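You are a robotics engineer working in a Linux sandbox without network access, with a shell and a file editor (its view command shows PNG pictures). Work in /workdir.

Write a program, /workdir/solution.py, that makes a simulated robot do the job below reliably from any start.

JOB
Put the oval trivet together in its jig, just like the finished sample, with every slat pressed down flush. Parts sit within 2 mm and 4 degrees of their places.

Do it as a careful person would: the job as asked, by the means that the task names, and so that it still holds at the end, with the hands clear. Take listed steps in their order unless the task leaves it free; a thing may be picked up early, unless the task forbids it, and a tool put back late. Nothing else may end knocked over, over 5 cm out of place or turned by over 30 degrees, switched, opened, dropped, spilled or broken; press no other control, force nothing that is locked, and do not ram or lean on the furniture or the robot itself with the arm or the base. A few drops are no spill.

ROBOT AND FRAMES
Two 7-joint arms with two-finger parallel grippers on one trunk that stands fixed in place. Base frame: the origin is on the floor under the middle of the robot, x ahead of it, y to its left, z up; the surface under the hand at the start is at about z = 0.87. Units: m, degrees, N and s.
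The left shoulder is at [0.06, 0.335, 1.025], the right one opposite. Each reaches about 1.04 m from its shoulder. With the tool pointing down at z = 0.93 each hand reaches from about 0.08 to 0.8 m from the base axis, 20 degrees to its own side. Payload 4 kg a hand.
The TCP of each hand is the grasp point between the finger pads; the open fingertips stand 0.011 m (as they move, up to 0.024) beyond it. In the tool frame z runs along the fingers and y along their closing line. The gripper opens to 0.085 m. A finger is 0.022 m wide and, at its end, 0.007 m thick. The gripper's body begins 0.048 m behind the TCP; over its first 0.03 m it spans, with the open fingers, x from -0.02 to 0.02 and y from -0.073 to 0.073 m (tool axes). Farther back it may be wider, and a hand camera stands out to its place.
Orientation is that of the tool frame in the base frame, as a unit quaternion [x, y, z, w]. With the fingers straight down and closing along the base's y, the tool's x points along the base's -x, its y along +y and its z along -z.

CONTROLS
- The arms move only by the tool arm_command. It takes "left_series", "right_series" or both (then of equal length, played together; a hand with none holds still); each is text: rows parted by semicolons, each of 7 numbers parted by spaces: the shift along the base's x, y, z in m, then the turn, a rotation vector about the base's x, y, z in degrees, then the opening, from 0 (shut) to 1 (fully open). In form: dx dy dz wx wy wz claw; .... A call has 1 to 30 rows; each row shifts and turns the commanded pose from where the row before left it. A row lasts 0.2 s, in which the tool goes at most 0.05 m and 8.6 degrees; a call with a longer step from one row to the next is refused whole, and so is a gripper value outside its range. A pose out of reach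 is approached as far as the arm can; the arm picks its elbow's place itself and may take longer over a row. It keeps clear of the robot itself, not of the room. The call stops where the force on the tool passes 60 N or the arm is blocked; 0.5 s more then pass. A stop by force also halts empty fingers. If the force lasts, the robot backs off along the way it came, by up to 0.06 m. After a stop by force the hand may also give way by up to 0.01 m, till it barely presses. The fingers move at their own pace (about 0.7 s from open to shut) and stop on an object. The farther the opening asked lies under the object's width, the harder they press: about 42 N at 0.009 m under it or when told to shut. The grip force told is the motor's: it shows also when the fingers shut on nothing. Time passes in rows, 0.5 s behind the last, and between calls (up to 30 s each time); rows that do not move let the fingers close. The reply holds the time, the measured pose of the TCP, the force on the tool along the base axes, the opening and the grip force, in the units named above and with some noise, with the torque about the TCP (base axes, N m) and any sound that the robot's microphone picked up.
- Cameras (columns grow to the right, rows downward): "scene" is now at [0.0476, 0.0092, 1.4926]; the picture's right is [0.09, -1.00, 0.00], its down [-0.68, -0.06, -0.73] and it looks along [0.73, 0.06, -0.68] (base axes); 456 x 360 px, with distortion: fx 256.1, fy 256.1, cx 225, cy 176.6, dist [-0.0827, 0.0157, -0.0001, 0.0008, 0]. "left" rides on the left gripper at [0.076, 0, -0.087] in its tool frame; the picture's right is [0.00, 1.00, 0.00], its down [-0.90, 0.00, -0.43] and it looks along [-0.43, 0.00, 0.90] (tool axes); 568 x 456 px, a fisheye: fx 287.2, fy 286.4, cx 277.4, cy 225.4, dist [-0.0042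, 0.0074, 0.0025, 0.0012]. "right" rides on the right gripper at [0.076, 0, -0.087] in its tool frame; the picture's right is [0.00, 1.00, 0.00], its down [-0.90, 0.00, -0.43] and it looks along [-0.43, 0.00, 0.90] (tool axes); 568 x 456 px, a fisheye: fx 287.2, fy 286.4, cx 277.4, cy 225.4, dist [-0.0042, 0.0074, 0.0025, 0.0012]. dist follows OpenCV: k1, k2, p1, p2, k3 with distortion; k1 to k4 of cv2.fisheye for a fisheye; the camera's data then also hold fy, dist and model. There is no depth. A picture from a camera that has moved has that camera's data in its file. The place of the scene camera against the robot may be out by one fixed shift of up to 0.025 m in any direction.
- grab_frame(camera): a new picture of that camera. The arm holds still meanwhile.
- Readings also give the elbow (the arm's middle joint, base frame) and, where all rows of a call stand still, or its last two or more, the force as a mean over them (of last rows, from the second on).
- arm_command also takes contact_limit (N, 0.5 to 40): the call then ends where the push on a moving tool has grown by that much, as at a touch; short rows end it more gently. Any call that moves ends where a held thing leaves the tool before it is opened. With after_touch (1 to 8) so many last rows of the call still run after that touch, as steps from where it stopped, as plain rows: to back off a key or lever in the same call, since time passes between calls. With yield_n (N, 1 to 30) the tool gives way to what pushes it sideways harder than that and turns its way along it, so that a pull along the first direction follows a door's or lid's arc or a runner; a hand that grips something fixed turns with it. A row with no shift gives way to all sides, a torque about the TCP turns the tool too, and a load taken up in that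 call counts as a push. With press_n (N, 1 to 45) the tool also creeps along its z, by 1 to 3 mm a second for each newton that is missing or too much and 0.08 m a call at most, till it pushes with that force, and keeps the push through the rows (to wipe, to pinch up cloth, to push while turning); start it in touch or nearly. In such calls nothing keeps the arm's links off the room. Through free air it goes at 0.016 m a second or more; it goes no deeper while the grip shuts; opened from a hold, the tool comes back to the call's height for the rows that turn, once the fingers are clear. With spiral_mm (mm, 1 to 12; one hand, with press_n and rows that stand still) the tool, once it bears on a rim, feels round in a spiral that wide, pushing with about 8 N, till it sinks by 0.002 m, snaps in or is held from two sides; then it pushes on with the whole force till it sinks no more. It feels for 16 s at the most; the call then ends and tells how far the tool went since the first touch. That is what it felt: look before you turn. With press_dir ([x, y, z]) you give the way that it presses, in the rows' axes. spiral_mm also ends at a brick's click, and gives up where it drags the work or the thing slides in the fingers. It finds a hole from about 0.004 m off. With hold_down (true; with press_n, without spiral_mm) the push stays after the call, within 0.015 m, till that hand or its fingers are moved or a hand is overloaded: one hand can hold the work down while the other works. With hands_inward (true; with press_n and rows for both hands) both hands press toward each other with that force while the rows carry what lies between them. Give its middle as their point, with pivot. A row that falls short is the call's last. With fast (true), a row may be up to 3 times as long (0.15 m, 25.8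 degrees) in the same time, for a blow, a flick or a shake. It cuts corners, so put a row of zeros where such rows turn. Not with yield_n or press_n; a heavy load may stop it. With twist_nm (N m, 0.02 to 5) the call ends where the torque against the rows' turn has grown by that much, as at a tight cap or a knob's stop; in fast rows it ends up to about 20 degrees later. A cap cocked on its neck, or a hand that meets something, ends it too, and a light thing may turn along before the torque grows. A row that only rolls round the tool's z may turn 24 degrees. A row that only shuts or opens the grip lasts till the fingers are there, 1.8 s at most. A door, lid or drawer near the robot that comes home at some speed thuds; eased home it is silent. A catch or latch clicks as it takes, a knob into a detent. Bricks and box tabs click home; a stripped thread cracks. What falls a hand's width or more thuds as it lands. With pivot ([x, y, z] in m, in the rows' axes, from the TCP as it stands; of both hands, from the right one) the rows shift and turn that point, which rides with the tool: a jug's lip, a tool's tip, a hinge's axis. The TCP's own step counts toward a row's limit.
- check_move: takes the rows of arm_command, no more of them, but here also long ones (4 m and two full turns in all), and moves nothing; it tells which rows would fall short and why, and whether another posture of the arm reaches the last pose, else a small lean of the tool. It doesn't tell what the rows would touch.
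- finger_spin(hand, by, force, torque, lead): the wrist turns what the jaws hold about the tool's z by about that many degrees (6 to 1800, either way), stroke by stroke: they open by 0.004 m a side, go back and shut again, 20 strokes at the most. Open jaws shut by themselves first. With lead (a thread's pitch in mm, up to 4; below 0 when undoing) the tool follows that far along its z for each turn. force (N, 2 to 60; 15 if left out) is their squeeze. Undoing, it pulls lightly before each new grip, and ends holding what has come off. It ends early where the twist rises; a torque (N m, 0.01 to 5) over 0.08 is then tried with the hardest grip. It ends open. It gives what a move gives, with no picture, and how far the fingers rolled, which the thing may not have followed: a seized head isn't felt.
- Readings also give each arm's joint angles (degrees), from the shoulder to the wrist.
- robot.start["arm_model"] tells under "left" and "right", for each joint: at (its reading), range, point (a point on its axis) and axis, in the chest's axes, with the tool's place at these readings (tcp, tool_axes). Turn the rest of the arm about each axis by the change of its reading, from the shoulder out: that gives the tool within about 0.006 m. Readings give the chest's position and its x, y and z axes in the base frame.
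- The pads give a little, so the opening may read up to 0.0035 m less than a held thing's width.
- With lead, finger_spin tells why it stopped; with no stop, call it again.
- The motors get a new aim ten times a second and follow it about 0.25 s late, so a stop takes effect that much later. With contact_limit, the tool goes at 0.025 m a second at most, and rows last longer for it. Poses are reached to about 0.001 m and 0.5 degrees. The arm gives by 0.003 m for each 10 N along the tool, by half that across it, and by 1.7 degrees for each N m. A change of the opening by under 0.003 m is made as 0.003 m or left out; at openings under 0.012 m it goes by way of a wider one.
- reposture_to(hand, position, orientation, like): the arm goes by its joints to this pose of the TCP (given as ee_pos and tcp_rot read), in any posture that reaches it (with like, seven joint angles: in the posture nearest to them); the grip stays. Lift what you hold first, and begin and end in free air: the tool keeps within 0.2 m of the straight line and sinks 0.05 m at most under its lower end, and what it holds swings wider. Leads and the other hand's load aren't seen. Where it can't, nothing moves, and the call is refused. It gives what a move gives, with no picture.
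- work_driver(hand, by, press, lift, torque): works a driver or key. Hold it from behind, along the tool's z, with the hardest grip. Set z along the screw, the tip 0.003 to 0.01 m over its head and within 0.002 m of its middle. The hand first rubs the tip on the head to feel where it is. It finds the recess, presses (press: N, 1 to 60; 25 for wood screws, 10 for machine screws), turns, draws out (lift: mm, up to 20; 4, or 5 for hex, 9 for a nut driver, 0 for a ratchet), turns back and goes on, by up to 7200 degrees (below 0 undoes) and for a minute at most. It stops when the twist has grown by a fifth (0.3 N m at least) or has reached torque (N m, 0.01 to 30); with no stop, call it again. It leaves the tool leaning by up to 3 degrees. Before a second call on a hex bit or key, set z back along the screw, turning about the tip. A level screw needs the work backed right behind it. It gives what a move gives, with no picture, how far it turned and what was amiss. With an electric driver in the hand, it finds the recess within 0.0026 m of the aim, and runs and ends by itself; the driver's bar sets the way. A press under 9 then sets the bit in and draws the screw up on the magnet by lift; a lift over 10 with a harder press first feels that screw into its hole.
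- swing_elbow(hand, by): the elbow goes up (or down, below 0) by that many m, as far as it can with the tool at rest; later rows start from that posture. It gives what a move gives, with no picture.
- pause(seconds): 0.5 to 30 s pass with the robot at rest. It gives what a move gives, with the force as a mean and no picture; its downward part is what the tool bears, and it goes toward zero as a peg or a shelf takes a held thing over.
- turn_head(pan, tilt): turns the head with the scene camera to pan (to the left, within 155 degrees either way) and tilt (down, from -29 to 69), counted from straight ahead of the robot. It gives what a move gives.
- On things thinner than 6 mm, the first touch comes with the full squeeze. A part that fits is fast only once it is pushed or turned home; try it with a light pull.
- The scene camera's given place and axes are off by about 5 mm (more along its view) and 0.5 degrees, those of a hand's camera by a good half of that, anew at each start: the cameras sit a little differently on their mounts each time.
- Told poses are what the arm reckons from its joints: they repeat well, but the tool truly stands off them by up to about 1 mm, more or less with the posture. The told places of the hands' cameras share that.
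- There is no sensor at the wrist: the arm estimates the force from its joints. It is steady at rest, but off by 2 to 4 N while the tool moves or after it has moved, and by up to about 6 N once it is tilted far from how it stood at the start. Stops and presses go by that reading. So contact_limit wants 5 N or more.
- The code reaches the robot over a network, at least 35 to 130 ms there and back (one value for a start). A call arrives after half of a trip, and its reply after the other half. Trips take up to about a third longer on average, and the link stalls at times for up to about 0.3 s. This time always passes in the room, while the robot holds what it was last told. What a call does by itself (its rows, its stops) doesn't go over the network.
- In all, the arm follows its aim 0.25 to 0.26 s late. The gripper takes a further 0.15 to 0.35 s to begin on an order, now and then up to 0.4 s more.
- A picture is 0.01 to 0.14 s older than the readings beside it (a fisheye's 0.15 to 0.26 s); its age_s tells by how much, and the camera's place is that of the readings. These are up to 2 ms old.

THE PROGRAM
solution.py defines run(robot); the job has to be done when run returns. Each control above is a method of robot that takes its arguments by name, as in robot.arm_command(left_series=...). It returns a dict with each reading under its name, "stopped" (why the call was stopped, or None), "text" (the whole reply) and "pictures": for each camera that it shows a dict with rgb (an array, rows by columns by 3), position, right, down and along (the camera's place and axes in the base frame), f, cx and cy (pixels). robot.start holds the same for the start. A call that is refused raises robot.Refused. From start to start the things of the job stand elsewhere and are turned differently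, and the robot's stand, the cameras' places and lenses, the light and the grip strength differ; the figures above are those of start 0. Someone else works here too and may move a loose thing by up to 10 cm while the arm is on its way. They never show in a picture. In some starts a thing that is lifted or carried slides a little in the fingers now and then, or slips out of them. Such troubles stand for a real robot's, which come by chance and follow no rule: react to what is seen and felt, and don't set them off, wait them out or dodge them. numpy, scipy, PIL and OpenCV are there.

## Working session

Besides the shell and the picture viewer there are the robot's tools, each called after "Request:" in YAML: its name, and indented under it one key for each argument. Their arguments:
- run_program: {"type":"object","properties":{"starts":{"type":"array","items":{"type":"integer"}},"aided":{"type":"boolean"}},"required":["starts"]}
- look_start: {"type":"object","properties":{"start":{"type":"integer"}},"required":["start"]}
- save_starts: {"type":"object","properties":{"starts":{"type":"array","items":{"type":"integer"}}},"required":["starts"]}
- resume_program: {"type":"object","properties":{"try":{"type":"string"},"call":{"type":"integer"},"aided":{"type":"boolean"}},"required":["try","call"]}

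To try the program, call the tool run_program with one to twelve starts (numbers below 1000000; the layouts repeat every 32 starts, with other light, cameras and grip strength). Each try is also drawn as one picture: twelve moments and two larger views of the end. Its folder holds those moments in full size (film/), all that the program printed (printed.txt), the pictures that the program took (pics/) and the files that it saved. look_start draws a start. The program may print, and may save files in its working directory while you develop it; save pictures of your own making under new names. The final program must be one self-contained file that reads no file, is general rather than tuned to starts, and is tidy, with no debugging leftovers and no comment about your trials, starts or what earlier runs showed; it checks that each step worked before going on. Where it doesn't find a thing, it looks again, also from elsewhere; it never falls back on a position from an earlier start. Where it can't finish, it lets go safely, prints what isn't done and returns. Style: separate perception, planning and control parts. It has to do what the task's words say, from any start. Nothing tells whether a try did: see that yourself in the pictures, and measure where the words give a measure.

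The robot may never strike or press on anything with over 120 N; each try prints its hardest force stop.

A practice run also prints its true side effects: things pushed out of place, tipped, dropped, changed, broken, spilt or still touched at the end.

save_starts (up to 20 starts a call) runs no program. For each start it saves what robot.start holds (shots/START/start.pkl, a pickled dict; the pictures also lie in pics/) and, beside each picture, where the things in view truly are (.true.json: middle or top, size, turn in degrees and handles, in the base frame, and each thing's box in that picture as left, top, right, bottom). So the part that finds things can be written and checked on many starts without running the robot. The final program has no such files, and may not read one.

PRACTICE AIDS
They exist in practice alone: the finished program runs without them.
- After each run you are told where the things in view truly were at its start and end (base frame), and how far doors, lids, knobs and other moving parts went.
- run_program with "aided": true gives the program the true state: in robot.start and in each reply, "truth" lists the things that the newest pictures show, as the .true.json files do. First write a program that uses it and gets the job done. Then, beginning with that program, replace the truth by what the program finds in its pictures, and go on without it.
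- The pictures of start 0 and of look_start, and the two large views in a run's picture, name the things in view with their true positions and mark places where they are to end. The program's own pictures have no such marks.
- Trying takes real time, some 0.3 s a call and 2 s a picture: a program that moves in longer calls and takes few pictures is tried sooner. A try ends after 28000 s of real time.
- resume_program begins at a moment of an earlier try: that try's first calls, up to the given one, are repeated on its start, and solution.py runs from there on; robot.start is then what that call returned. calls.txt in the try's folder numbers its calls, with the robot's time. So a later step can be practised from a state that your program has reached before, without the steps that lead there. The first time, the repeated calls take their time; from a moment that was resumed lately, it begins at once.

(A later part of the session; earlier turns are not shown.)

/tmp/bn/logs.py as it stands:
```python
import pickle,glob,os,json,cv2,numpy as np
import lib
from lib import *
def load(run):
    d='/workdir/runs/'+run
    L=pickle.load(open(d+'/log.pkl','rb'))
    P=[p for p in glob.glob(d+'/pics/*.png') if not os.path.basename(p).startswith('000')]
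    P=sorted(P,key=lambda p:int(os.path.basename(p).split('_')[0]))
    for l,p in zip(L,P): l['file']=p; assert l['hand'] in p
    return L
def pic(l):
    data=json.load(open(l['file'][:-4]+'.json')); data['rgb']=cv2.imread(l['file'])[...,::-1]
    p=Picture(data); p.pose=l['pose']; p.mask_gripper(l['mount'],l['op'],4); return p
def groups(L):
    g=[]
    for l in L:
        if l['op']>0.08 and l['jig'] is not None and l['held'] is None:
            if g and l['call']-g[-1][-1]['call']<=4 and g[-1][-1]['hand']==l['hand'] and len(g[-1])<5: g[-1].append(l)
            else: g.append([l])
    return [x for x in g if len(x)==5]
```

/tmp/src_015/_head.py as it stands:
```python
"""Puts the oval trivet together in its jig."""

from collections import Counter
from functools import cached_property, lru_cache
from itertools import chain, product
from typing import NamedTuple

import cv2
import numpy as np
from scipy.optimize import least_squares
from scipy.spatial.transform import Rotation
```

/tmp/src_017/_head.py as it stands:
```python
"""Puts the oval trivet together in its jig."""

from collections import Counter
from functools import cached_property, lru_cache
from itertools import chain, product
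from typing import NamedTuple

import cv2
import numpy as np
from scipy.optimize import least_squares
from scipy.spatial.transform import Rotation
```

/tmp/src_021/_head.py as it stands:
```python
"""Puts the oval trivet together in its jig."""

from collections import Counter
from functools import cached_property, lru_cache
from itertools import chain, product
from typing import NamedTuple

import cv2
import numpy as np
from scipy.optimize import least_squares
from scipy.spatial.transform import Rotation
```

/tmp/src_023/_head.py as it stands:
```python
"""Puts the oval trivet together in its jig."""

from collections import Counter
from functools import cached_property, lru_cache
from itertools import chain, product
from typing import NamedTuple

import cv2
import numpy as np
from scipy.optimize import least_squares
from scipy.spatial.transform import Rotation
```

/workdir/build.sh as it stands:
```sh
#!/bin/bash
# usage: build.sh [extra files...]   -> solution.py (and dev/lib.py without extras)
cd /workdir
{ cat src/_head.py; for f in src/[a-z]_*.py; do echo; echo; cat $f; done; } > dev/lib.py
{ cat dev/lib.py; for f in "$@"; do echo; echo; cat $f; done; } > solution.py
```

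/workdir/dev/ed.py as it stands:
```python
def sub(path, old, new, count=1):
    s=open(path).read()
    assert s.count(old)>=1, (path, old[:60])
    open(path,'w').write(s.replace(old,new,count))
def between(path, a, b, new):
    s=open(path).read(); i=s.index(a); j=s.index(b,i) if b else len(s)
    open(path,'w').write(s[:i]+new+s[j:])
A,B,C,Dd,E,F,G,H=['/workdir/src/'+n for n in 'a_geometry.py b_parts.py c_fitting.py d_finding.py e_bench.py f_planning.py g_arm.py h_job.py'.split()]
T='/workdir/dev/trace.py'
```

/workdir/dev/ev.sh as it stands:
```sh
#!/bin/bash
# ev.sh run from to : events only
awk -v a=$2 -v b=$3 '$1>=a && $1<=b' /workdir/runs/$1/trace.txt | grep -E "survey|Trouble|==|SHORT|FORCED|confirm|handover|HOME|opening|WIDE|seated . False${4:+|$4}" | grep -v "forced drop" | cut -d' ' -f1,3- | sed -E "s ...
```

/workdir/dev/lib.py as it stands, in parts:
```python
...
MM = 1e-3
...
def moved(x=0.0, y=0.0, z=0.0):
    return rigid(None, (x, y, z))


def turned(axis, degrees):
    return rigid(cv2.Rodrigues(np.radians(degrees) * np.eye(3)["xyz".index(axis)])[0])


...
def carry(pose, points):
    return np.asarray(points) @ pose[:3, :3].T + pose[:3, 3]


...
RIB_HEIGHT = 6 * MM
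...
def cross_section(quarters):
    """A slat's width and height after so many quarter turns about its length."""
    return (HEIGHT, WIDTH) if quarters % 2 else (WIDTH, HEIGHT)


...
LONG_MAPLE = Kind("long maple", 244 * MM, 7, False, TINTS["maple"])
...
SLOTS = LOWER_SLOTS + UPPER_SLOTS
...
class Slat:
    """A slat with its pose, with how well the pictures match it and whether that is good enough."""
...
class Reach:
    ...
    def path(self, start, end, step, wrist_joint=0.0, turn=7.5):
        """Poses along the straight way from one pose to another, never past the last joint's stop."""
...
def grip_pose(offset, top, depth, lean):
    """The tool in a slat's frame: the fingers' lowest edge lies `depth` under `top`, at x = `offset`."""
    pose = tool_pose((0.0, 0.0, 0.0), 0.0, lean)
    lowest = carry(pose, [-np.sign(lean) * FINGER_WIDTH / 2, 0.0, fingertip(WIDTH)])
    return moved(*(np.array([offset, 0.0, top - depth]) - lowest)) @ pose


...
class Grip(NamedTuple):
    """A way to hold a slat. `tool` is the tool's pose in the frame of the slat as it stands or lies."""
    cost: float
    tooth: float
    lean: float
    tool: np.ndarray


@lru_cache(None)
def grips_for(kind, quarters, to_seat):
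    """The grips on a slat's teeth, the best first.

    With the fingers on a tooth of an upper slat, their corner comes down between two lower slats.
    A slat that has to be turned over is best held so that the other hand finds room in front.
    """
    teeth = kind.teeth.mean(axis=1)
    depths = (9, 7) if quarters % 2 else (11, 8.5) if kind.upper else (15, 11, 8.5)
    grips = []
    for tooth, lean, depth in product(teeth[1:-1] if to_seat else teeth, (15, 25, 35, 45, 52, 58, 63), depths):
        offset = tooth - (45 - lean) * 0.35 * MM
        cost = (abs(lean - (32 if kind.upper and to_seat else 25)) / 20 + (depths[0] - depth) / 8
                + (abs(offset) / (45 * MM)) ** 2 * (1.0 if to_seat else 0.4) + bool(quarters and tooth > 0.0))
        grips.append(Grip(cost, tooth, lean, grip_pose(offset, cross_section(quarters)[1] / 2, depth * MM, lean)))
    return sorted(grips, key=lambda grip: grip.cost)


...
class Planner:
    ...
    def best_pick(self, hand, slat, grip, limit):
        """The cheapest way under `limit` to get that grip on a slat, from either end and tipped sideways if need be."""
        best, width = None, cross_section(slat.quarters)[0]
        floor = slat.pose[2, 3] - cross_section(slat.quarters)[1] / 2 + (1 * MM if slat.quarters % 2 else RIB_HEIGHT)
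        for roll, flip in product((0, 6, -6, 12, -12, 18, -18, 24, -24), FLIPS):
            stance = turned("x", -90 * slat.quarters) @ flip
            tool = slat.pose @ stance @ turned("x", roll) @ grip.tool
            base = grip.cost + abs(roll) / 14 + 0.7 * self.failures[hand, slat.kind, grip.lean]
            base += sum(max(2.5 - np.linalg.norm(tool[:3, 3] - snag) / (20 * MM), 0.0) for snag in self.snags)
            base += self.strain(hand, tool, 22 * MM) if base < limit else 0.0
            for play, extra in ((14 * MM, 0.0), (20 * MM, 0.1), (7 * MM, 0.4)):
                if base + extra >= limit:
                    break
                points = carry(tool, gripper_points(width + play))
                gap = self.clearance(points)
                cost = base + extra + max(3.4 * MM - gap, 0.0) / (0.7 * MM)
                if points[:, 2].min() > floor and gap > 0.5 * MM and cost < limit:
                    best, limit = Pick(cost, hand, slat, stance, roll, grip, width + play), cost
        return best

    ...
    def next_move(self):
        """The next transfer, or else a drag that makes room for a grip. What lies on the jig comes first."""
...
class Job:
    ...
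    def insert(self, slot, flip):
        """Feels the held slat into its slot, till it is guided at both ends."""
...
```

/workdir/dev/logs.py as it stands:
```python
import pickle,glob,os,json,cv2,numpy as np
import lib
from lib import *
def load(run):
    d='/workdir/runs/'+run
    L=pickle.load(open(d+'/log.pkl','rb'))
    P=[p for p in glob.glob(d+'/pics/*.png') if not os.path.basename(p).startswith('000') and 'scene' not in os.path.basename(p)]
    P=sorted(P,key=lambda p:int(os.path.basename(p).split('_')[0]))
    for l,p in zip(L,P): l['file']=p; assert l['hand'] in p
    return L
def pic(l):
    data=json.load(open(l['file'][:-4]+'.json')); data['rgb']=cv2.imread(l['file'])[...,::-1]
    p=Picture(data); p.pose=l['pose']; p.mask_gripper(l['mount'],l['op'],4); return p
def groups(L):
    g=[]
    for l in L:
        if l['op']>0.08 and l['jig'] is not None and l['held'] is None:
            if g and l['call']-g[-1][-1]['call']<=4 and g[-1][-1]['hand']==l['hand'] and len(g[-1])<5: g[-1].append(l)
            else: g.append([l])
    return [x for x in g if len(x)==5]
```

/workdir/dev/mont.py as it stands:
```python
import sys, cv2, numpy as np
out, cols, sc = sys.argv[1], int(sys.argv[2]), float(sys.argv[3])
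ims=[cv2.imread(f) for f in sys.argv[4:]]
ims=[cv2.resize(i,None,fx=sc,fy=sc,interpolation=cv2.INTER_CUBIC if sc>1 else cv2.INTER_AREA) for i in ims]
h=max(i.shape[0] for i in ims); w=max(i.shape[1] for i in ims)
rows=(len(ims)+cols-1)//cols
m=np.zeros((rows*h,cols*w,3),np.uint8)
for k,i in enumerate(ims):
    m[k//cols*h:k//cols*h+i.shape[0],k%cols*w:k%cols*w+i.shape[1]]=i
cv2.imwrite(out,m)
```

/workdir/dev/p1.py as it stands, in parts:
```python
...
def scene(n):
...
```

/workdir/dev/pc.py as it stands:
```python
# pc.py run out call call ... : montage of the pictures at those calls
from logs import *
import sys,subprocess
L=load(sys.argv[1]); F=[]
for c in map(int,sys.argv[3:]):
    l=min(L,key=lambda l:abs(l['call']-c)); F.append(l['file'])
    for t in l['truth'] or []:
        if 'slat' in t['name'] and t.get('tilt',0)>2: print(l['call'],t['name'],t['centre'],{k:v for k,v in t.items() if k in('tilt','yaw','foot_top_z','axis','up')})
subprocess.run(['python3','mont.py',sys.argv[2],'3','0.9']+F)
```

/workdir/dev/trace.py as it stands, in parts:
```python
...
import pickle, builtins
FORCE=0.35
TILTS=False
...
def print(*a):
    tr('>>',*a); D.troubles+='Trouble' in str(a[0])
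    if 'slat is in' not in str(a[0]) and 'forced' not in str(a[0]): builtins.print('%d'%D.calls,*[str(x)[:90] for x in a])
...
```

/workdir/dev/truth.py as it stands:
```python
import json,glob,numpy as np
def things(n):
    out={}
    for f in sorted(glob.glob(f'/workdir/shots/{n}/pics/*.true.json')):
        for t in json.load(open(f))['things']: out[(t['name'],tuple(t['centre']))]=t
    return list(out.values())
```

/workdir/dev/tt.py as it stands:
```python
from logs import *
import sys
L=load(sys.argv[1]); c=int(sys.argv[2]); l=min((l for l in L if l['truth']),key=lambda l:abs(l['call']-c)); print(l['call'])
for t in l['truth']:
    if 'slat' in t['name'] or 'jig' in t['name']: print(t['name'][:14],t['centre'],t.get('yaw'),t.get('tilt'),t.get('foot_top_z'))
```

```bash
cd /workdir/dev; python3 tt.py 023_start6 315 | grep "long maple"; cat p3.py | head -30; python3 pc.py 023_start9 /tmp/m.png 479 481 483
```

```text
long maple tri [0.644, 0.1, 0.902] -90.0 0 [0.89, 0.914]
long maple tri [0.571, 0.1, 0.905] 90.0 57 [0.893, 0.917]
from p1 import *
b,pl=scene(6); b.filled=SLOTS[:4]
b.loose=[s for s in b.loose if s.kind.upper]+[Slat(SHORT_MAPLE,moved(.564,.101,.902)@turned('z',90)@turned('x',180))]
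for i in range(3):
    t0=time.time(); m=pl.next_move(); print(type(m).__name__,time.time()-t0)
    if isinstance(m,Drag): print(m.cost,m.hand,m.shift,m.tool[:3,3],m.key); pl.failures[m.key]+=1
print(b.has_room_for(Slat(LONG_WALNUT,moved(.676,.104,.882)@turned('z',91))))
479 short maple trivet slat [0.593, 0.0, 0.902] {'yaw': -90.0, 'tilt': 4, 'foot_top_z': [0.89, 0.915]}
479 short walnut trivet slat [0.821, -0.218, 0.876] {'yaw': -89.0, 'tilt': 90, 'foot_top_z': [0.87, 0.882]}
479 short walnut trivet slat [0.665, -0.371, 0.889] {'yaw': 0.0, 'tilt': 69, 'foot_top_z': [0.879, 0.899]}
481 short maple trivet slat [0.593, 0.0, 0.902] {'yaw': -90.0, 'tilt': 4, 'foot_top_z': [0.89, 0.915]}
481 short walnut trivet slat [0.821, -0.218, 0.876] {'yaw': -89.0, 'tilt': 90, 'foot_top_z': [0.87, 0.882]}
481 short walnut trivet slat [0.665, -0.371, 0.889] {'yaw': 0.0, 'tilt': 69, 'foot_top_z': [0.879, 0.899]}
483 short maple trivet slat [0.593, 0.0, 0.902] {'yaw': -90.0, 'tilt': 4, 'foot_top_z': [0.89, 0.915]}
483 short walnut trivet slat [0.821, -0.218, 0.876] {'yaw': -89.0, 'tilt': 90, 'foot_top_z': [0.87, 0.882]}
483 short walnut trivet slat [0.665, -0.371, 0.889] {'yaw': 0.0, 'tilt': 69, 'foot_top_z': [0.879, 0.899]}
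```

View /tmp/m.png

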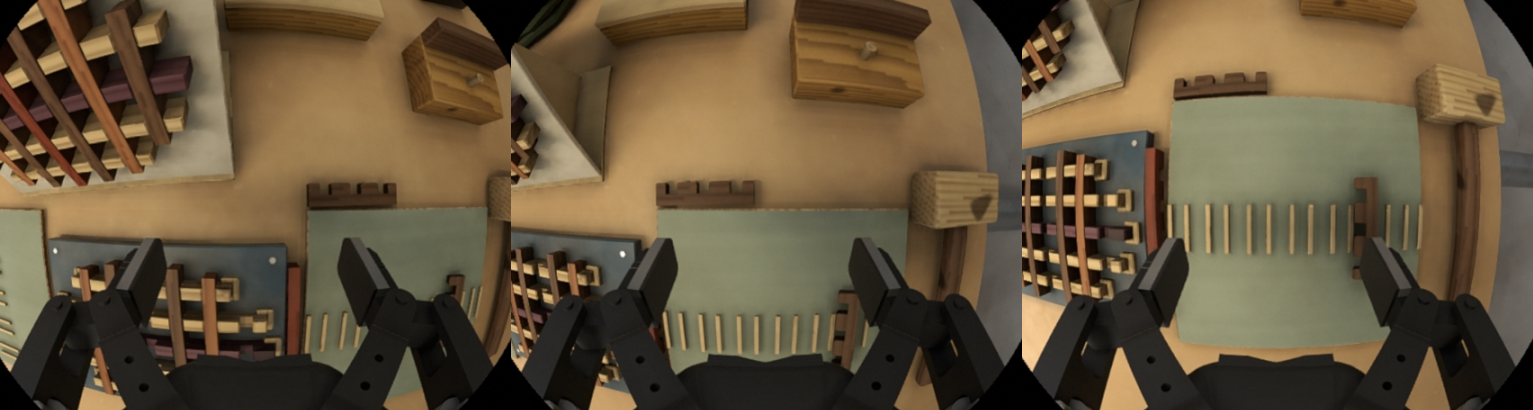

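```bash
cd /workdir; python3 - <<'E'
import sys; sys.path.insert(0,'/workdir/dev')
from ed import *
sub(F,"    lean: float\n    tool: np.ndarray\n\n\n@lru","    lean: float\n    depth: float\n    tool: np.ndarray\n\n\n@lru")
sub(F,"depths = (9, 7) if","depths = (9, 7, 13) if")
sub(F,"/ 20 + (depths[0] - depth) / 8","/ 20 + abs(depths[0] - depth) / 8")
sub(F,'''        grips.append(Grip(cost, tooth, lean, grip_pose(offset, cross_section(quarters)[1] / 2, depth * MM, lean)))
''','''        tool = grip_pose(offset, cross_section(quarters)[1] / 2, depth * MM, lean)
        grips.append(Grip(cost, tooth, lean, depth * MM, tool))
''')
sub(F,'''        best, width = None, cross_section(slat.quarters)[0]
        floor = slat.pose[2, 3] - cross_section(slat.quarters)[1] / 2 + (1 * MM if slat.quarters % 2 else RIB_HEIGHT)
''','''        best, (width, height) = None, cross_section(slat.quarters)
        floor = slat.bottom + (1 * MM if slat.quarters % 2 else RIB_HEIGHT)
''')
sub(F,'''            base = grip.cost + abs(roll) / 14 + 0.7 * self.failures[hand, slat.kind, grip.lean]
''','''            purchase = grip.depth - height / 2 + carry(turned("x", -abs(roll)), [0.0, width / 2, height / 2])[2]
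            base = grip.cost + abs(roll) / 14 + max(5 * MM - purchase, 0.0) / (0.4 * MM)
            base += 0.7 * self.failures[hand, slat.kind, grip.lean]
''')
E
./build.sh; cd dev; cat p1.py | head -20; cat > /tmp/p4.py <<'E'
import sys; sys.path.insert(0,'/workdir/dev')
from p1 import *
b,pl=scene(6); b.filled=SLOTS[:3]
for sg in (1,-1):
  for pose in (moved(.571,.1,.905)@turned('z',90)@turned('x',57*sg),moved(.5,.3,.876)@turned('z',60)@turned('x',90*sg)):
    b.loose=[Slat(LONG_MAPLE,pose)]
    t0=time.time(); m=pl.next_move(); p=m.pick; print(type(m).__name__,'%.1f'%(time.time()-t0),m.cost,p.hand,p.roll,p.grip[:4],p.opening)
E
python3 /tmp/p4.py
```

```text
from viz import *
from truth import things
import time
KN={k.name:k for k in KINDS}
def scene(n):
    st=pickle.load(open(f'/workdir/shots/{n}/start.pkl','rb')); T=things(n)
    j=[t for t in T if t['name']=='trivet jig']
    if j: c=j[0]['centre']
    else:
        u=[t['centre'] for t in T if 'padauk' in t['name']][0]; c=(round((u[0]-0.01)/0.05)*0.05+0.01,round((u[1]+0.305)/0.05)*0.05)
    b=Bench(moved(c[0],c[1],PLATE_Z))
    b.loose=[Slat(KN[t['name'][:-12]],moved(*t['centre'])@turned('z',t['yaw'])) for t in T if 'slat' in t['name']]
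    return b,Planner(b,{h:Reach(st,h) for h in ('right','left')})
def desc(t,pl):
    p=t.pick; r=pl.reaches[p.hand]
    return '%s%s/%s t%d l%d r%d o%d c%.1f'%(''.join(w[0] for w in p.slat.kind.name.split()),'' if t.slot else '*',p.hand[0],p.grip.tooth*1000,p.grip.lean,p.roll,p.opening*1000,t.cost)
if __name__=='__main__':
  for n in map(int,sys.argv[1:]):
    b,pl=scene(n); t0=time.time(); out=[]
    print(n,b.jig[:2,3],len(b.loose),end=' ')
Transfer 0.3 5.417843314240946 right 18 (np.float64(0.11377777777777778), np.float64(-0.017), 25, 0.009000000000000001) 0.038
Transfer 0.0 4.5743273335437635 left 0 (np.float64(0.11377777777777778), np.float64(-0.017), 25, 0.009000000000000001) 0.038
Transfer 7.8 10.52864465798896 left 24 (np.float64(0.6137777777777778), np.float64(-0.017), 25, 0.013000000000000001) 0.031
Transfer 0.0 4.5743273335437635 left 0 (np.float64(0.11377777777777778), np.float64(-0.017), 25, 0.009000000000000001) 0.038
```

```bash
cd /workdir; sed -i 's/^FORCE=0.35/FORCE=0.0/' dev/trace.py; ./build.sh dev/trace.py; python3 -c "import solution"; cp -r src /tmp/src_024
```

```text
(no output)
```

Request:
run_program:
  starts: [16,17,18,19,20,21]
  aided: true

```text
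start 16: the program ran to its end; ended at 1287 s after 729 calls; force stops 0; side effects: none; picture: runs/024_start16/film.png
truly, at the start (base frame, m): short maple trivet slat middle [0.578, 0.328, 0.891], turned -90.0 degrees; purpleheart trivet slat middle [0.63, 0.328, 0.891], turned -90.0 degrees; long maple trivet slat middle [0.682, 0.328, 0.891], turned -90.0 degrees; short maple trivet slat middle [0.734, 0.329, 0.891], turned -90.0 degrees; long maple trivet slat middle [0.844, 0.356, 0.882], turned 95.0 degrees; long walnut trivet slat middle [0.715, -0.179, 0.891], turned 0.0 degrees; short walnut trivet slat middle [0.593, -0.263, 0.891], turned -82.0 degrees; cherry trivet slat middle [0.715, -0.263, 0.891], turned 0.0 degrees; padauk trivet slat middle [0.715, -0.305, 0.891], turned 0.0 degrees; short walnut trivet slat middle [0.715, -0.347, 0.891], turned 0.0 degrees; long walnut trivet slat middle [0.715, -0.389, 0.891], turned 0.0 degrees; cherry trivet slat middle [0.715, -0.431, 0.891], turned 0.0 degrees; air filter door middle [0.299, -0.84, 1.33], turned to 0.0 degrees (shut 0.0, open 110.0)
truly, at the end (base frame, m): short maple trivet slat middle [0.778, 0.0, 0.902], turned 90.0 degrees; purpleheart trivet slat middle [0.71, 0.0, 0.902], turned 90.0 degrees; long maple trivet slat middle [0.744, 0.0, 0.902], turned 90.0 degrees; short maple trivet slat middle [0.642, 0.0, 0.902], turned -90.0 degrees; long maple trivet slat middle [0.676, 0.0, 0.902], turned 90.0 degrees; long walnut trivet slat middle [0.71, -0.034, 0.902], turned 0.0 degrees; short walnut trivet slat middle [0.71, 0.102, 0.902], turned 180.0 degrees; cherry trivet slat middle [0.71, -0.068, 0.902], turned 0.0 degrees; padauk trivet slat middle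 [0.71, 0.0, 0.902], turned 0.0 degrees; short walnut trivet slat middle [0.71, -0.102, 0.902], turned 0.0 degrees; long walnut trivet slat middle [0.71, 0.034, 0.902], turned 0.0 degrees; cherry trivet slat middle [0.71, 0.068, 0.902], turned 0.0 degrees; first trivet parts board middle [0.682, 0.328, 0.877], turned -90.0 degrees; second trivet parts board middle [0.715, -0.305, 0.877], turned -90.0 degrees; wooden mallet middle [0.748, -0.51, 0.89], turned -88.0 degrees
truly, parts that move: air filter door turns from 0 (shut) to 110 (open) degrees: 0 at the start, 0 to 0 on the way, 0 at the end; standing dowel slides from 0 (shut) to 21 (open) mm: 0 at the start, 0 to 0 on the way, 0 at the end; standing screw slides from 0 (shut) to 20 (open) mm: 0 at the start, 0 to 0 on the way, 0 at the end
key (0.312, -0.567) 0.0
726 The trivet is together.
repostures 70
tops [0, 0, 0, 0, 0, 0, 0, 0, 0, 0, 0] tilts [0, 0, 0, 0, 0, 0, 0, 0, 0, 1, 1]

start 17: the program ran to its end; ended at 1240 s after 690 calls; force stops 0; side effects: none; picture: runs/024_start17/film.png
truly, at the start (base frame, m): short maple trivet slat middle [0.531, 0.438, 0.891], turned -95.0 degrees; purpleheart trivet slat middle [0.583, 0.433, 0.891], turned -95.0 degrees; long maple trivet slat middle [0.634, 0.429, 0.891], turned -95.0 degrees; short maple trivet slat middle [0.686, 0.424, 0.891], turned -95.0 degrees; long maple trivet slat middle [0.738, 0.419, 0.891], turned -95.0 degrees; long walnut trivet slat middle [0.665, -0.079, 0.891], turned 0.0 degrees; short walnut trivet slat middle [0.682, -0.121, 0.891], turned 0.0 degrees; cherry trivet slat middle [0.665, -0.163, 0.891], turned 0.0 degrees; padauk trivet slat middle [0.665, -0.205, 0.891], turned 0.0 degrees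; short walnut trivet slat middle [0.732, -0.268, 0.891], turned -2.0 degrees; long walnut trivet slat middle [0.535, -0.149, 0.891], turned -89.0 degrees; cherry trivet slat middle [0.665, -0.331, 0.891], turned 0.0 degrees; second trivet parts board middle [0.665, -0.205, 0.877], turned -90.0 degrees; trivet jig middle [0.66, 0.1, 0.884], turned -90.0 degrees; first trivet parts board middle [0.634, 0.429, 0.877], turned -95.0 degrees
truly, at the end (base frame, m): short maple trivet slat middle [0.728, 0.1, 0.902], turned 90.0 degrees; purpleheart trivet slat middle [0.66, 0.1, 0.902], turned -90.0 degrees; long maple trivet slat middle [0.694, 0.1, 0.902], turned 90.0 degrees; short maple trivet slat middle [0.592, 0.1, 0.902], turned -90.0 degrees; long maple trivet slat middle [0.627, 0.1, 0.902], turned -90.0 degrees; long walnut trivet slat middle [0.66, 0.066, 0.902], turned 0.0 degrees; short walnut trivet slat middle [0.66, -0.002, 0.902], turned 0.0 degrees; cherry trivet slat middle [0.66, 0.032, 0.902], turned 0.0 degrees; padauk trivet slat middle [0.66, 0.1, 0.902], turned 0.0 degrees; short walnut trivet slat middle [0.66, 0.202, 0.902], turned 0.0 degrees; long walnut trivet slat middle [0.66, 0.134, 0.902], turned 0.0 degrees; cherry trivet slat middle [0.66, 0.168, 0.902], turned 0.0 degrees; first trivet parts board middle [0.634, 0.429, 0.877], turned -95.0 degrees; wooden mallet middle [0.698, -0.41, 0.89], turned -88.0 degrees; second trivet parts board middle [0.665, -0.205, 0.877], turned -90.0 degrees
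truly, parts that move: standing dowel slides from 0 (shut) to 21 (open) mm: 0 at the start, 0 to 0 on the way, 0 at the end
key (0.381, -0.142) 0.0
687 The trivet is together.
repostures 46
tops [0, 0, 0, 0, 0, 0, 0, 0, 0, 0, 0] tilts [0, 0, 0, 0, 0, 0, 0, 1, 1, 1, 1]

start 18: the program ran to its end; ended at 1374 s after 740 calls; force stops 0; side effects: none; picture: runs/024_start18/film.png
truly, at the start (base frame, m): short maple trivet slat middle [0.481, 0.398, 0.891], turned 66.0 degrees; purpleheart trivet slat middle [0.536, 0.325, 0.891], turned -90.0 degrees; long maple trivet slat middle [0.588, 0.325, 0.891], turned -90.0 degrees; short maple trivet slat middle [0.64, 0.325, 0.891], turned -90.0 degrees; long maple trivet slat middle [0.692, 0.325, 0.891], turned -90.0 degrees; long walnut trivet slat middle [0.615, -0.179, 0.891], turned 0.0 degrees; short walnut trivet slat middle [0.615, -0.221, 0.891], turned 0.0 degrees; cherry trivet slat middle [0.615, -0.263, 0.891], turned 0.0 degrees; padauk trivet slat middle [0.615, -0.305, 0.891], turned 0.0 degrees; short walnut trivet slat middle [0.615, -0.347, 0.891], turned 0.0 degrees; long walnut trivet slat middle [0.492, -0.279, 0.891], turned 85.0 degrees; cherry trivet slat middle [0.615, -0.431, 0.891], turned 0.0 degrees; first trivet parts board middle [0.588, 0.325, 0.877], turned -90.0 degrees; trivet jig middle [0.61, 0.0, 0.884], turned -90.0 degrees; second trivet parts board middle [0.615, -0.305, 0.877], turned -90.0 degrees
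truly, at the end (base frame, m): short maple trivet slat middle [0.542, 0.0, 0.902], turned -90.0 degrees; purpleheart trivet slat middle [0.61, 0.0, 0.902], turned -90.0 degrees; long maple trivet slat middle [0.576, 0.0, 0.902], turned -90.0 degrees; short maple trivet slat middle [0.678, 0.0, 0.902], turned 90.0 degrees; long maple trivet slat middle [0.644, 0.0, 0.902], turned 90.0 degrees; long walnut trivet slat middle [0.61, -0.034, 0.902], turned 0.0 degrees; short walnut trivet slat middle [0.61, -0.102, 0.902], turned 0.0 degrees; cherry trivet slat middle [0.61, -0.068, 0.902], turned 0.0 degrees; padauk trivet slat middle [0.61, 0.0, 0.902], turned 0.0 degrees; short walnut trivet slat middle [0.61, 0.102, 0.902], turned 0.0 degrees; long walnut trivet slat middle [0.61, 0.034, 0.902], turned 0.0 degrees; cherry trivet slat middle [0.61, 0.068, 0.902], turned 0.0 degrees; first trivet parts board middle [0.588, 0.325, 0.877], turned -90.0 degrees; second trivet parts board middle [0.615, -0.305, 0.877], turned -90.0 degrees; wooden mallet middle [0.648, -0.51, 0.89], turned -88.0 degrees; glue bottle middle [0.82, 0.65, 0.959], turned -70.0 degrees
truly, parts that move: standing dowel slides from 0 (shut) to 21 (open) mm: 0 at the start, 0 to 0 on the way, 0 at the end
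key (0.419, -0.117) 0.0
94 Trouble: the left arm was stopped: stopped in row 7 (left hand): the held thing left the t
262 Trouble: the short maple slat is not where it was.
737 The trivet is together.
repostures 47
tops [0, 0, 0, 0, 0, 0, 0, 0, 0, 0, 0] tilts [0, 0, 0, 0, 0, 0, 0, 0, 1, 1, 1]

start 19: the program ran to its end; ended at 1204 s after 656 calls; force stops 0; side effects: none; picture: runs/024_start19/film.png
truly, at the start (base frame, m): short maple trivet slat middle [0.523, 0.331, 0.891], turned -84.0 degrees; purpleheart trivet slat middle [0.575, 0.337, 0.891], turned -84.0 degrees; long maple trivet slat middle [0.626, 0.343, 0.891], turned -84.0 degrees; short maple trivet slat middle [0.554, 0.275, 0.891], turned -83.0 degrees; long maple trivet slat middle [0.73, 0.354, 0.891], turned -84.0 degrees; long walnut trivet slat middle [0.615, -0.179, 0.891], turned 0.0 degrees; short walnut trivet slat middle [0.615, -0.221, 0.891], turned 0.0 degrees; cherry trivet slat middle [0.615, -0.263, 0.891], turned 0.0 degrees; padauk trivet slat middle [0.615, -0.305, 0.891], turned 0.0 degrees; short walnut trivet slat middle [0.615, -0.347, 0.891], turned 0.0 degrees; long walnut trivet slat middle [0.615, -0.389, 0.891], turned 0.0 degrees; cherry trivet slat middle [0.615, -0.431, 0.891], turned 0.0 degrees; trivet jig middle [0.61, 0.0, 0.884], turned -90.0 degrees; second trivet parts board middle [0.615, -0.305, 0.877], turned -90.0 degrees; first trivet parts board middle [0.626, 0.343, 0.877], turned -84.0 degrees
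truly, at the end (base frame, m): short maple trivet slat middle [0.678, 0.0, 0.902], turned -90.0 degrees; purpleheart trivet slat middle [0.61, 0.0, 0.902], turned -90.0 degrees; long maple trivet slat middle [0.577, 0.0, 0.902], turned -90.0 degrees; short maple trivet slat middle [0.542, 0.0, 0.902], turned -90.0 degrees; long maple trivet slat middle [0.644, 0.0, 0.902], turned -90.0 degrees; long walnut trivet slat middle [0.61, -0.034, 0.902], turned 0.0 degrees; short walnut trivet slat middle [0.61, -0.102, 0.902], turned 0.0 degrees; cherry trivet slat middle [0.61, -0.068, 0.902], turned 0.0 degrees; padauk trivet slat middle [0.61, 0.0, 0.902], turned 0.0 degrees; short walnut trivet slat middle [0.61, 0.102, 0.902], turned 0.0 degrees; long walnut trivet slat middle [0.61, 0.034, 0.902], turned 0.0 degrees; cherry trivet slat middle [0.61, 0.068, 0.902], turned 0.0 degrees; first trivet parts board middle [0.626, 0.343, 0.877], turned -84.0 degrees; second trivet parts board middle [0.615, -0.305, 0.877], turned -90.0 degrees; wooden mallet middle [0.648, -0.51, 0.89], turned -88.0 degrees; glue bottle middle [0.82, 0.65, 0.959], turned -70.0 degrees
truly, parts that move: standing dowel slides from 0 (shut) to 21 (open) mm: 0 at the start, 0 to 0 on the way, 0 at the end
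key (0.432, -0.178) 0.0
452 Trouble: the short walnut slat is not where it was.
653 The trivet is together.
repostures 20
tops [0, 0, 0, 0, 0, 0, 0, 0, 0, 0, 0] tilts [0, 0, 0, 0, 0, 0, 0, 0, 1, 1, 1]

start 20: the program ran to its end; ended at 1157 s after 652 calls; force stops 0; side effects: none; picture: runs/024_start20/film.png
truly, at the start (base frame, m): short maple trivet slat middle [0.492, 0.455, 0.891], turned 87.0 degrees; purpleheart trivet slat middle [0.515, 0.382, 0.891], turned -95.0 degrees; long maple trivet slat middle [0.566, 0.377, 0.891], turned -95.0 degrees; short maple trivet slat middle [0.618, 0.372, 0.891], turned -95.0 degrees; long maple trivet slat middle [0.67, 0.368, 0.891], turned -95.0 degrees; long walnut trivet slat middle [0.747, -0.154, 0.891], turned 21.0 degrees; short walnut trivet slat middle [0.726, -0.294, 0.891], turned -166.0 degrees; cherry trivet slat middle [0.615, -0.213, 0.891], turned 0.0 degrees; padauk trivet slat middle [0.615, -0.255, 0.891], turned 0.0 degrees; short walnut trivet slat middle [0.524, -0.303, 0.891], turned 171.0 degrees; long walnut trivet slat middle [0.615, -0.339, 0.891], turned 0.0 degrees; cherry trivet slat middle [0.615, -0.381, 0.891], turned 0.0 degrees; second trivet parts board middle [0.615, -0.255, 0.877], turned -90.0 degrees; trivet jig middle [0.61, 0.05, 0.884], turned -90.0 degrees
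truly, at the end (base frame, m): short maple trivet slat middle [0.542, 0.05, 0.902], turned 90.0 degrees; purpleheart trivet slat middle [0.61, 0.05, 0.902], turned -90.0 degrees; long maple trivet slat middle [0.576, 0.05, 0.902], turned -90.0 degrees; short maple trivet slat middle [0.678, 0.05, 0.902], turned 90.0 degrees; long maple trivet slat middle [0.644, 0.05, 0.902], turned -90.0 degrees; long walnut trivet slat middle [0.61, 0.016, 0.902], turned 0.0 degrees; short walnut trivet slat middle [0.61, 0.152, 0.902], turned -180.0 degrees; cherry trivet slat middle [0.61, -0.018, 0.902], turned 0.0 degrees; padauk trivet slat middle [0.61, 0.05, 0.902], turned 0.0 degrees; short walnut trivet slat middle [0.61, -0.052, 0.902], turned 180.0 degrees; long walnut trivet slat middle [0.61, 0.084, 0.902], turned 0.0 degrees; cherry trivet slat middle [0.61, 0.118, 0.902], turned 0.0 degrees; first trivet parts board middle [0.566, 0.377, 0.877], turned -95.0 degrees; wooden mallet middle [0.648, -0.46, 0.89], turned -88.0 degrees; second trivet parts board middle [0.615, -0.255, 0.877], turned -90.0 degrees; glue bottle middle [0.82, 0.7, 0.959], turned -70.0 degrees
truly, parts that move: standing dowel slides from 0 (shut) to 21 (open) mm: 0 at the start, 0 to 0 on the way, 0 at the end; standing screw slides from 0 (shut) to 20 (open) mm: 0 at the start, 0 to 0 on the way, 0 at the end
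key (0.333, -0.132) 0.0
649 The trivet is together.
repostures 36
tops [0, 0, 0, 0, 0, 0, 0, 0, 0, 0, 0] tilts [0, 0, 0, 0, 0, 0, 0, 0, 0, 1, 1]

start 21: the program ran to its end; ended at 1402 s after 758 calls; force stops 0; side effects: none; picture: runs/024_start21/film.png
truly, at the start (base frame, m): short maple trivet slat middle [0.526, 0.403, 0.891], turned 81.0 degrees; purpleheart trivet slat middle [0.602, 0.319, 0.891], turned -90.0 degrees; long maple trivet slat middle [0.654, 0.319, 0.891], turned -90.0 degrees; short maple trivet slat middle [0.706, 0.319, 0.891], turned -90.0 degrees; long maple trivet slat middle [0.758, 0.319, 0.891], turned -90.0 degrees; long walnut trivet slat middle [0.665, -0.179, 0.891], turned 0.0 degrees; short walnut trivet slat middle [0.587, -0.213, 0.891], turned 4.0 degrees; cherry trivet slat middle [0.665, -0.263, 0.891], turned 0.0 degrees; padauk trivet slat middle [0.665, -0.305, 0.891], turned 0.0 degrees; short walnut trivet slat middle [0.665, -0.347, 0.891], turned 0.0 degrees; long walnut trivet slat middle [0.665, -0.389, 0.891], turned 0.0 degrees; cherry trivet slat middle [0.665, -0.431, 0.891], turned 0.0 degrees; air filter door middle [0.249, -0.84, 1.33], turned to 0.0 degrees (shut 0.0, open 110.0); first trivet parts board middle [0.654, 0.319, 0.877], turned -90.0 degrees; trivet jig middle [0.66, 0.0, 0.884], turned -90.0 degrees
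truly, at the end (base frame, m): short maple trivet slat middle [0.728, 0.0, 0.902], turned -90.0 degrees; purpleheart trivet slat middle [0.66, 0.0, 0.902], turned 90.0 degrees; long maple trivet slat middle [0.627, 0.0, 0.902], turned 90.0 degrees; short maple trivet slat middle [0.593, 0.0, 0.902], turned -90.0 degrees; long maple trivet slat middle [0.694, 0.0, 0.902], turned -90.0 degrees; long walnut trivet slat middle [0.66, -0.034, 0.902], turned 0.0 degrees; short walnut trivet slat middle [0.66, -0.102, 0.902], turned 0.0 degrees; cherry trivet slat middle [0.66, -0.068, 0.902], turned 0.0 degrees; padauk trivet slat middle [0.66, 0.0, 0.902], turned 0.0 degrees; short walnut trivet slat middle [0.66, 0.102, 0.902], turned 0.0 degrees; long walnut trivet slat middle [0.66, 0.034, 0.902], turned 0.0 degrees; cherry trivet slat middle [0.66, 0.068, 0.902], turned 0.0 degrees; first trivet parts board middle [0.654, 0.319, 0.877], turned -90.0 degrees; second trivet parts board middle [0.665, -0.305, 0.877], turned -90.0 degrees; wooden mallet middle [0.698, -0.51, 0.89], turned -88.0 degrees; glue bottle middle [0.87, 0.65, 0.959], turned -70.0 degrees
truly, parts that move: air filter door turns from 0 (shut) to 110 (open) degrees: 0 at the start, 0 to 0 on the way, 0 at the end; standing dowel slides from 0 (shut) to 21 (open) mm: 0 at the start, 0 to 0 on the way, 0 at the end
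key (0.416, -0.556) 0.0
219 Trouble: the left arm was stopped: stopped in row 6 (left hand): the held thing left the t
241 Trouble: the left arm was stopped: stopped in row 7 (left hand): the held thing left the t
262 Trouble: the left arm was stopped: stopped in row 5 (left hand): the held thing left the t
755 The trivet is together.
repostures 43
tops [0, 0, 0, 0, 0, 0, 0, 0, 0, 0, 0] tilts [0, 0, 0, 0, 0, 0, 0, 0, 0, 1, 2]
```

```bash
cd /workdir; dev/ev.sh 024_start16 0 330 | grep -v "confirm True" | cut -c1-130; echo; dev/ev.sh 024_start18 255 300 | cut -c1-130;  dev/ev.sh 024_start19 445 480 | cut -c1-130; dev/ev.sh 024_start21 205 290 | grep -v "confirm True"| cut -c1-130
```

```text
76 survey [709.6 329.7] new ['long maple [844 356 882] h95 q0', 'short maple [734 329 891] h90 q0', 'long maple [682 328 891] h90 
88 survey [710.8 -330.3] new ['long walnut [714 -180 891] h0 q0', 'padauk [715 -305 891] h0 q0', 'cherry [715 -431 891] h0 q0', 'c
88 == long maple left t 17 l 45 r 0 op 26 c 2.1 from [682.4 328.4 891.1] to 1
136 == purpleheart left t 17 l 25 r 0 op 26 c 1.1 from [630.1 328.1 891.1] to 2
180 == short maple left t -17 l 63 r 0 op 26 c 3.7 from [577.8 327.7 891.1] to 0
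208 HOME left [-28 25 -43 106 123 -56 -67]
242 HOME left [59 10 27 97 152 -45 -139]
257 == long maple left t 17 l 25 r 18 op 26 c 2.2 from [844.3 356.5 882] to 3
291 == short maple left t 17 l 25 r 0 op 26 c 0.2 from [734.5 328.5 891.1] to 4
325 == padauk right t 17 l 35 r 0 op 26 c 0.4 from [714.7 -305.4 891] to 5

259 == short maple left t -17 l 25 r 0 op 38 c 4.5 from [469.2 348.8 894.4] to [449.9 -0.3 876]
262 confirm False (0.17 0.12 192) [0.1 -0 0.6 -0 -1.7 -0] true-est [-15.2 7.3 25.4]
262 !! short maple slat is not where it was.
275 survey [469.2 348.8] new ['short maple [442 358 886] h50 q3'] 
275 == short maple left t -17 l 15 r 0 op 38 c 5 from [442.3 358.1 885.6] to [449.9 -0.3 876]
278 confirm True (0.98 0.96 173) [-0.1 0.3 -0.3 0 0 0.1] true-est [-0.3 1.3 0.7]
282 handover ('0.5', ([380, -100, 950, 42.9, -42.9, -82.4]), 'right', '-51')
449 == short walnut right t 17 l 35 r 0 op 26 c 0.4 from [615 -221.1 891] to 10
452 confirm False (0.59 1.00 70) [-0.1 -0.2 0 0 -0 -0.2] true-est [-0 0.1 0]
452 !! short walnut slat is not where it was.
463 survey [615 -221.1] new ['short walnut [615 -221 891] h0 q0'] 
463 == short walnut right t 17 l 25 r 0 op 26 c 0.5 from [614.9 -221.1 891] to 10
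466 confirm True (0.86 1.00 76) [-0 0.4 0.1 -0 0 0.7] true-est [0.2 -0.3 -0.1]
219 !! left in row 6 (left hand): the held thing left the tool
234 survey [633.9 272.3] new ['long maple [623 302 890] h84 q3'] 
234 == short maple left t 17 l 15 r 0 op 26 c 0.7 from [705.9 319.6 891] to 4
241 !! left in row 7 (left hand): the held thing left the tool
254 survey [705.8 318.3] new ['short maple [706 319 891] h89 q0'] 
254 == short maple left t 17 l 15 r 0 op 26 c 0.7 from [705.8 319 891] to 4
262 !! left in row 5 (left hand): the held thing left the tool
275 survey [705.3 319] new ['short maple [706 320 891] h90 q0'] 
275 == short maple left t 17 l 15 r 0 op 26 c 0.7 from [706.2 320.4 891.1] to 4
```

```bash
cd /workdir; awk '$1>=180 && $1<=257' runs/024_start16/trace.txt | grep -v "as much as" | cut -c1-125 | tr -s ' '; sed -n '195,215p' runs/024_start16/calls.txt | awk '{printf "%s:%s ",$1,substr($4,1,4)}'
```

```text
180 319s >> The purpleheart slat is in (2 of 12).
180 319s == short maple left tooth -17 lean 63 roll 0 op 26 cost 3.7 from [577.8 327.7 891.1] to 0
191 340s confirm True (0.86 0.81 154) [ 0.0 -0.1 0.3 0.0 -0.3 0.1] true-est [ 0.2 -0.0 -0.3]
199 355s POSTURE left [ -19.0 40.0 -44.0 121.0 175.0 33.0 -147.0] [ 308.0 423.2 1352.1]
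207 367s POSTURE left [ -2.0 74.0 -24.0 24.0 140.0 -80.0 -88.0] [ 463.9 350.2 1142.2]
208 370s POSTURE left [-28.0 25.0 -43.0 106.0 123.0 -56.0 -67.0] [ 207.9 416.0 1409.1]
208 370s HOME left [-28.0 25.0 -43.0 106.0 123.0 -56.0 -67.0]
210 377s POSTURE left [-124.0 -30.0 -84.0 77.0 149.0 -104.0 -148.0] [ 170.8 144.0 1386.1]
212 378s POSTURE left [-124.0 -31.0 -83.0 77.0 148.0 -105.0 -147.0] [ 173.2 140.9 1384.0]
213 379s POSTURE left [-124.0 -33.0 -80.0 77.0 146.0 -106.0 -145.0] [ 183.1 130.9 1375.0]
214 380s POSTURE left [-125.0 -35.0 -77.0 77.0 144.0 -108.0 -142.0] [ 192.1 122.0 1366.1]
215 381s POSTURE left [-125.0 -36.0 -76.0 77.0 143.0 -109.0 -141.0] [ 198.0 118.0 1361.0]
218 384s POSTURE left [-130.0 -36.0 -103.0 96.0 106.0 -78.0 -85.0] [ 214.0 126.9 1360.0]
219 386s POSTURE left [-128.0 -42.0 -94.0 96.0 100.0 -86.0 -84.0] [ 230.1 96.1 1330.0]
220 386s POSTURE left [-128.0 -42.0 -94.0 96.0 100.0 -86.0 -84.0] [ 229.1 95.9 1330.9]
221 387s POSTURE left [-128.0 -42.0 -94.0 96.0 100.0 -86.0 -84.0] [ 229.1 95.9 1330.9]
222 393s POSTURE left [ -7.0 20.0 -17.0 97.0 148.0 -41.0 -114.0] [ 197.2 352.1 1422.0]
223 394s POSTURE left [ -5.0 19.0 -14.0 97.0 147.0 -42.0 -113.0] [ 195.6 347.0 1422.9]
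224 396s POSTURE left [ 2.0 19.0 -5.0 97.0 143.0 -44.0 -110.0] [ 194.1 331.0 1423.9]
225 397s POSTURE left [ 14.0 18.0 11.0 98.0 135.0 -47.0 -104.0] [ 191.1 303.0 1423.9]
226 401s POSTURE left [ 2.0 73.0 -2.0 25.0 119.0 -84.0 -84.0] [ 462.0 323.1 1150.1]
227 401s held (0.90 0.86 100) [ 0.0 0.2 0.3 0.0 -0.2 0.2] true-est [-0.9 0.5 0.1]
227 401s jig (0.91 0.93 431) [-0.1 -0.9 -0.2 0.1 -0.1 0.2]
228 403s POSTURE left [ 2.0 75.0 -2.0 25.0 118.0 -83.0 -82.0] [ 466.1 322.0 1133.9]
229 404s POSTURE left [ 2.0 75.0 -2.0 24.0 118.0 -83.0 -82.0] [ 467.0 321.9 1131.2]
229 404s lined [ 0.0 0.1 0.1 0.0 -0.2 -0.1]
230 404s held (0.90 0.89 100) [-0.1 0.1 0.1 0.0 0.0 0.1] true-est [-0.8 -0.2 -0.1]
230 404s jig (0.92 0.93 529) [-0.3 -0.9 0.1 0.1 -0.1 0.1]
231 406s POSTURE left [ 2.0 75.0 -1.0 24.0 118.0 -83.0 -83.0] [ 467.0 320.0 1131.0]
232 407s POSTURE left [ 2.0 76.0 -1.0 22.0 118.0 -84.0 -83.0] [ 468.8 321.1 1124.1]
233 408s POSTURE left [ 2.0 76.0 -1.0 24.0 118.0 -83.0 -83.0] [ 467.9 319.8 1129.1]
233 408s lined [-0.3 -0.4 -0.5 -0.5 0.2 0.3]
234 409s POSTURE left [ 2.0 77.0 -1.0 22.0 118.0 -84.0 -83.0] [ 469.0 321.0 1122.1]
235 411s POSTURE left [ 2.0 77.0 -2.0 24.0 117.0 -83.0 -80.0] [ 469.8 323.0 1121.1]
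235 411s press 12: [-0.6 -0.1 2.8 -1.1 -0.3] F [0.3 1.2 6.5] 
236 413s POSTURE left [ 2.0 77.0 -2.0 25.0 117.0 -82.0 -79.0] [ 469.8 323.0 1121.1]
236 413s press 24: [ 0.1 0.2 -0.1 -1.4 -0.2] F [-2.0 1.6 22.4] 
237 414s POSTURE left [ 2.0 77.0 -1.0 24.0 117.0 -83.0 -80.0] [ 470.2 321.2 1117.8]
238 416s POSTURE left [ 2.0 77.0 -1.0 24.0 117.0 -83.0 -80.0] [ 469.9 320.9 1120.0]
239 418s POSTURE left [ 2.0 74.0 0.0 26.0 117.0 -84.0 -82.0] [ 465.0 319.2 1138.9]
240 419s POSTURE left [ 2.0 74.0 -0.0 26.0 116.0 -83.0 -81.0] [ 463.1 321.9 1144.0]
241 422s POSTURE left [ 27.0 58.0 23.0 40.0 132.0 -63.0 -124.0] [ 382.1 175.1 1247.8]
242 425s POSTURE left [ 59.0 10.0 27.0 97.0 152.0 -45.0 -139.0] [ 105.0 268.1 1439.1]
242 425s HOME left [ 59.0 10.0 27.0 97.0 152.0 -45.0 -139.0]
247 447s press 9: -0.4 F [-1.4 0.5 8.3] 
248 449s press 18: -0.5 F [-2.5 2.0 18.2] 
253 457s press 9: -0.2 F [-0.8 1.3 7.8] 
254 459s press 18: -0.2 F [-2.8 0.9 17.1] 
257 462s >> The short maple slat is in (3 of 12).
257 462s == long maple left tooth 17 lean 25 roll 18 op 26 cost 2.2 from [844.3 356.5 882.0] to 3
195:arm_ 196:arm_ 197:arm_ 198:arm_ 199:arm_ 200:repo 201:repo 202:repo 203:arm_ 204:repo 205:repo 206:repo 207:arm_ 208:arm_ 209:arm_ 210:repo 211:repo 212:repo 213:repo 214:arm_ 215:repo 
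```

```bash
cd /workdir; grep -h "confirm False" runs/0{17,19,20,22,23,24}*/trace.txt | sed -E 's/.*(\([^)]*\)).*true-est/\1/' | tr -s ' ' | tr '\n' ';'; echo; cd dev; cat > mv.py <<'E'
from logs import *
import sys
for run in sorted(os.listdir('/workdir/runs')):
    if run[:3] not in sys.argv[1:]: continue
    L=pickle.load(open('/workdir/runs/%s/log.pkl'%run,'rb')); first={}; out=[]
    for l in L:
        for t in l['truth'] or []:
            if 'slat' in t['name'] or 'centre' not in t: continue
            p=np.array(t['centre']); q=first.setdefault(t['name'],p)
            if np.linalg.norm(p-q)>0.012: out.append('%s@%d %s'%(t['name'][:12],l['call'],((p-q)*1000).round()[:2])); first[t['name']]=p
    if out: print(run,out[:4])
E
python3 mv.py 017 019 022 023 024
```

```text
(0.09 0.06 179) [-129.7 -1.6 -5.8];(0.56 0.00 108) [-1.8 -0.2 15.0];(0.52 0.00 96) [-3.9 -0.0 14.0];(0.27 0.00 120) [-2.8 -4.0 25.0];(0.44 0.00 106) [ 3.0 -0.8 28.0];(0.64 0.00 132) [-5.3 -0.7 19.0];(0.26 0.28 188) [ -19.1 -176.3 134.2];(0.15 0.12 191) [-48.6 -47.3 -55.8];(0.53 0.69 154) [ 0.1 -1.3 -0.3];(0.01 0.00 108) [ 11.3 -44.1 13.9];(1.00 1.00 24) [-0.8 -0.2 -0.6];(0.58 0.57 158) [-0.7 2.2 -0.5];(0.49 0.62 256) [-0.7 -2.4 4.6];(0.30 0.13 188) [ 1.8 16.3 -0.0];(0.85 0.38 88) [ -1.2 6.7 -13.5];(0.56 0.45 182) [ 0.3 -7.4 4.5];(0.33 0.50 24) [42.9 34.3 5.8];(0.46 0.41 155) [ 3.9 -3.0 -3.9];(0.57 0.70 172) [-1.0 -4.5 0.1];(0.57 0.09 231) [ 1.1 2.4 -1.7];(0.17 0.12 192) [-15.2 7.3 25.4];(0.59 1.00 70) [-0.0 0.1 0.0];
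017_start6 ['trivet jig@416 [18.  2.]']
```

```bash
cd /workdir; ls runs/024_start20 runs/024_start20/film | head -30 | tr '\n' ' '; python3 -c "
from PIL import Image
im=Image.open('runs/024_start20/film.png'); print(im.size); w,h=im.size
im.crop((0,int(h*0.55),w,h)).save('/tmp/m.png')"
```

```text
runs/024_start20: calls.txt film film.png log.pkl pics printed.txt solution.py trace.txt  runs/024_start20/film: 00_0s.png 01_41s.png 02_89s.png 03_133s.png 04_195s.png 05_271s.png 06_415s.png 07_587s.png 08_728s.png 09_855s.png 10_1062s.png 11_1157s.png (1280, 1000)
```

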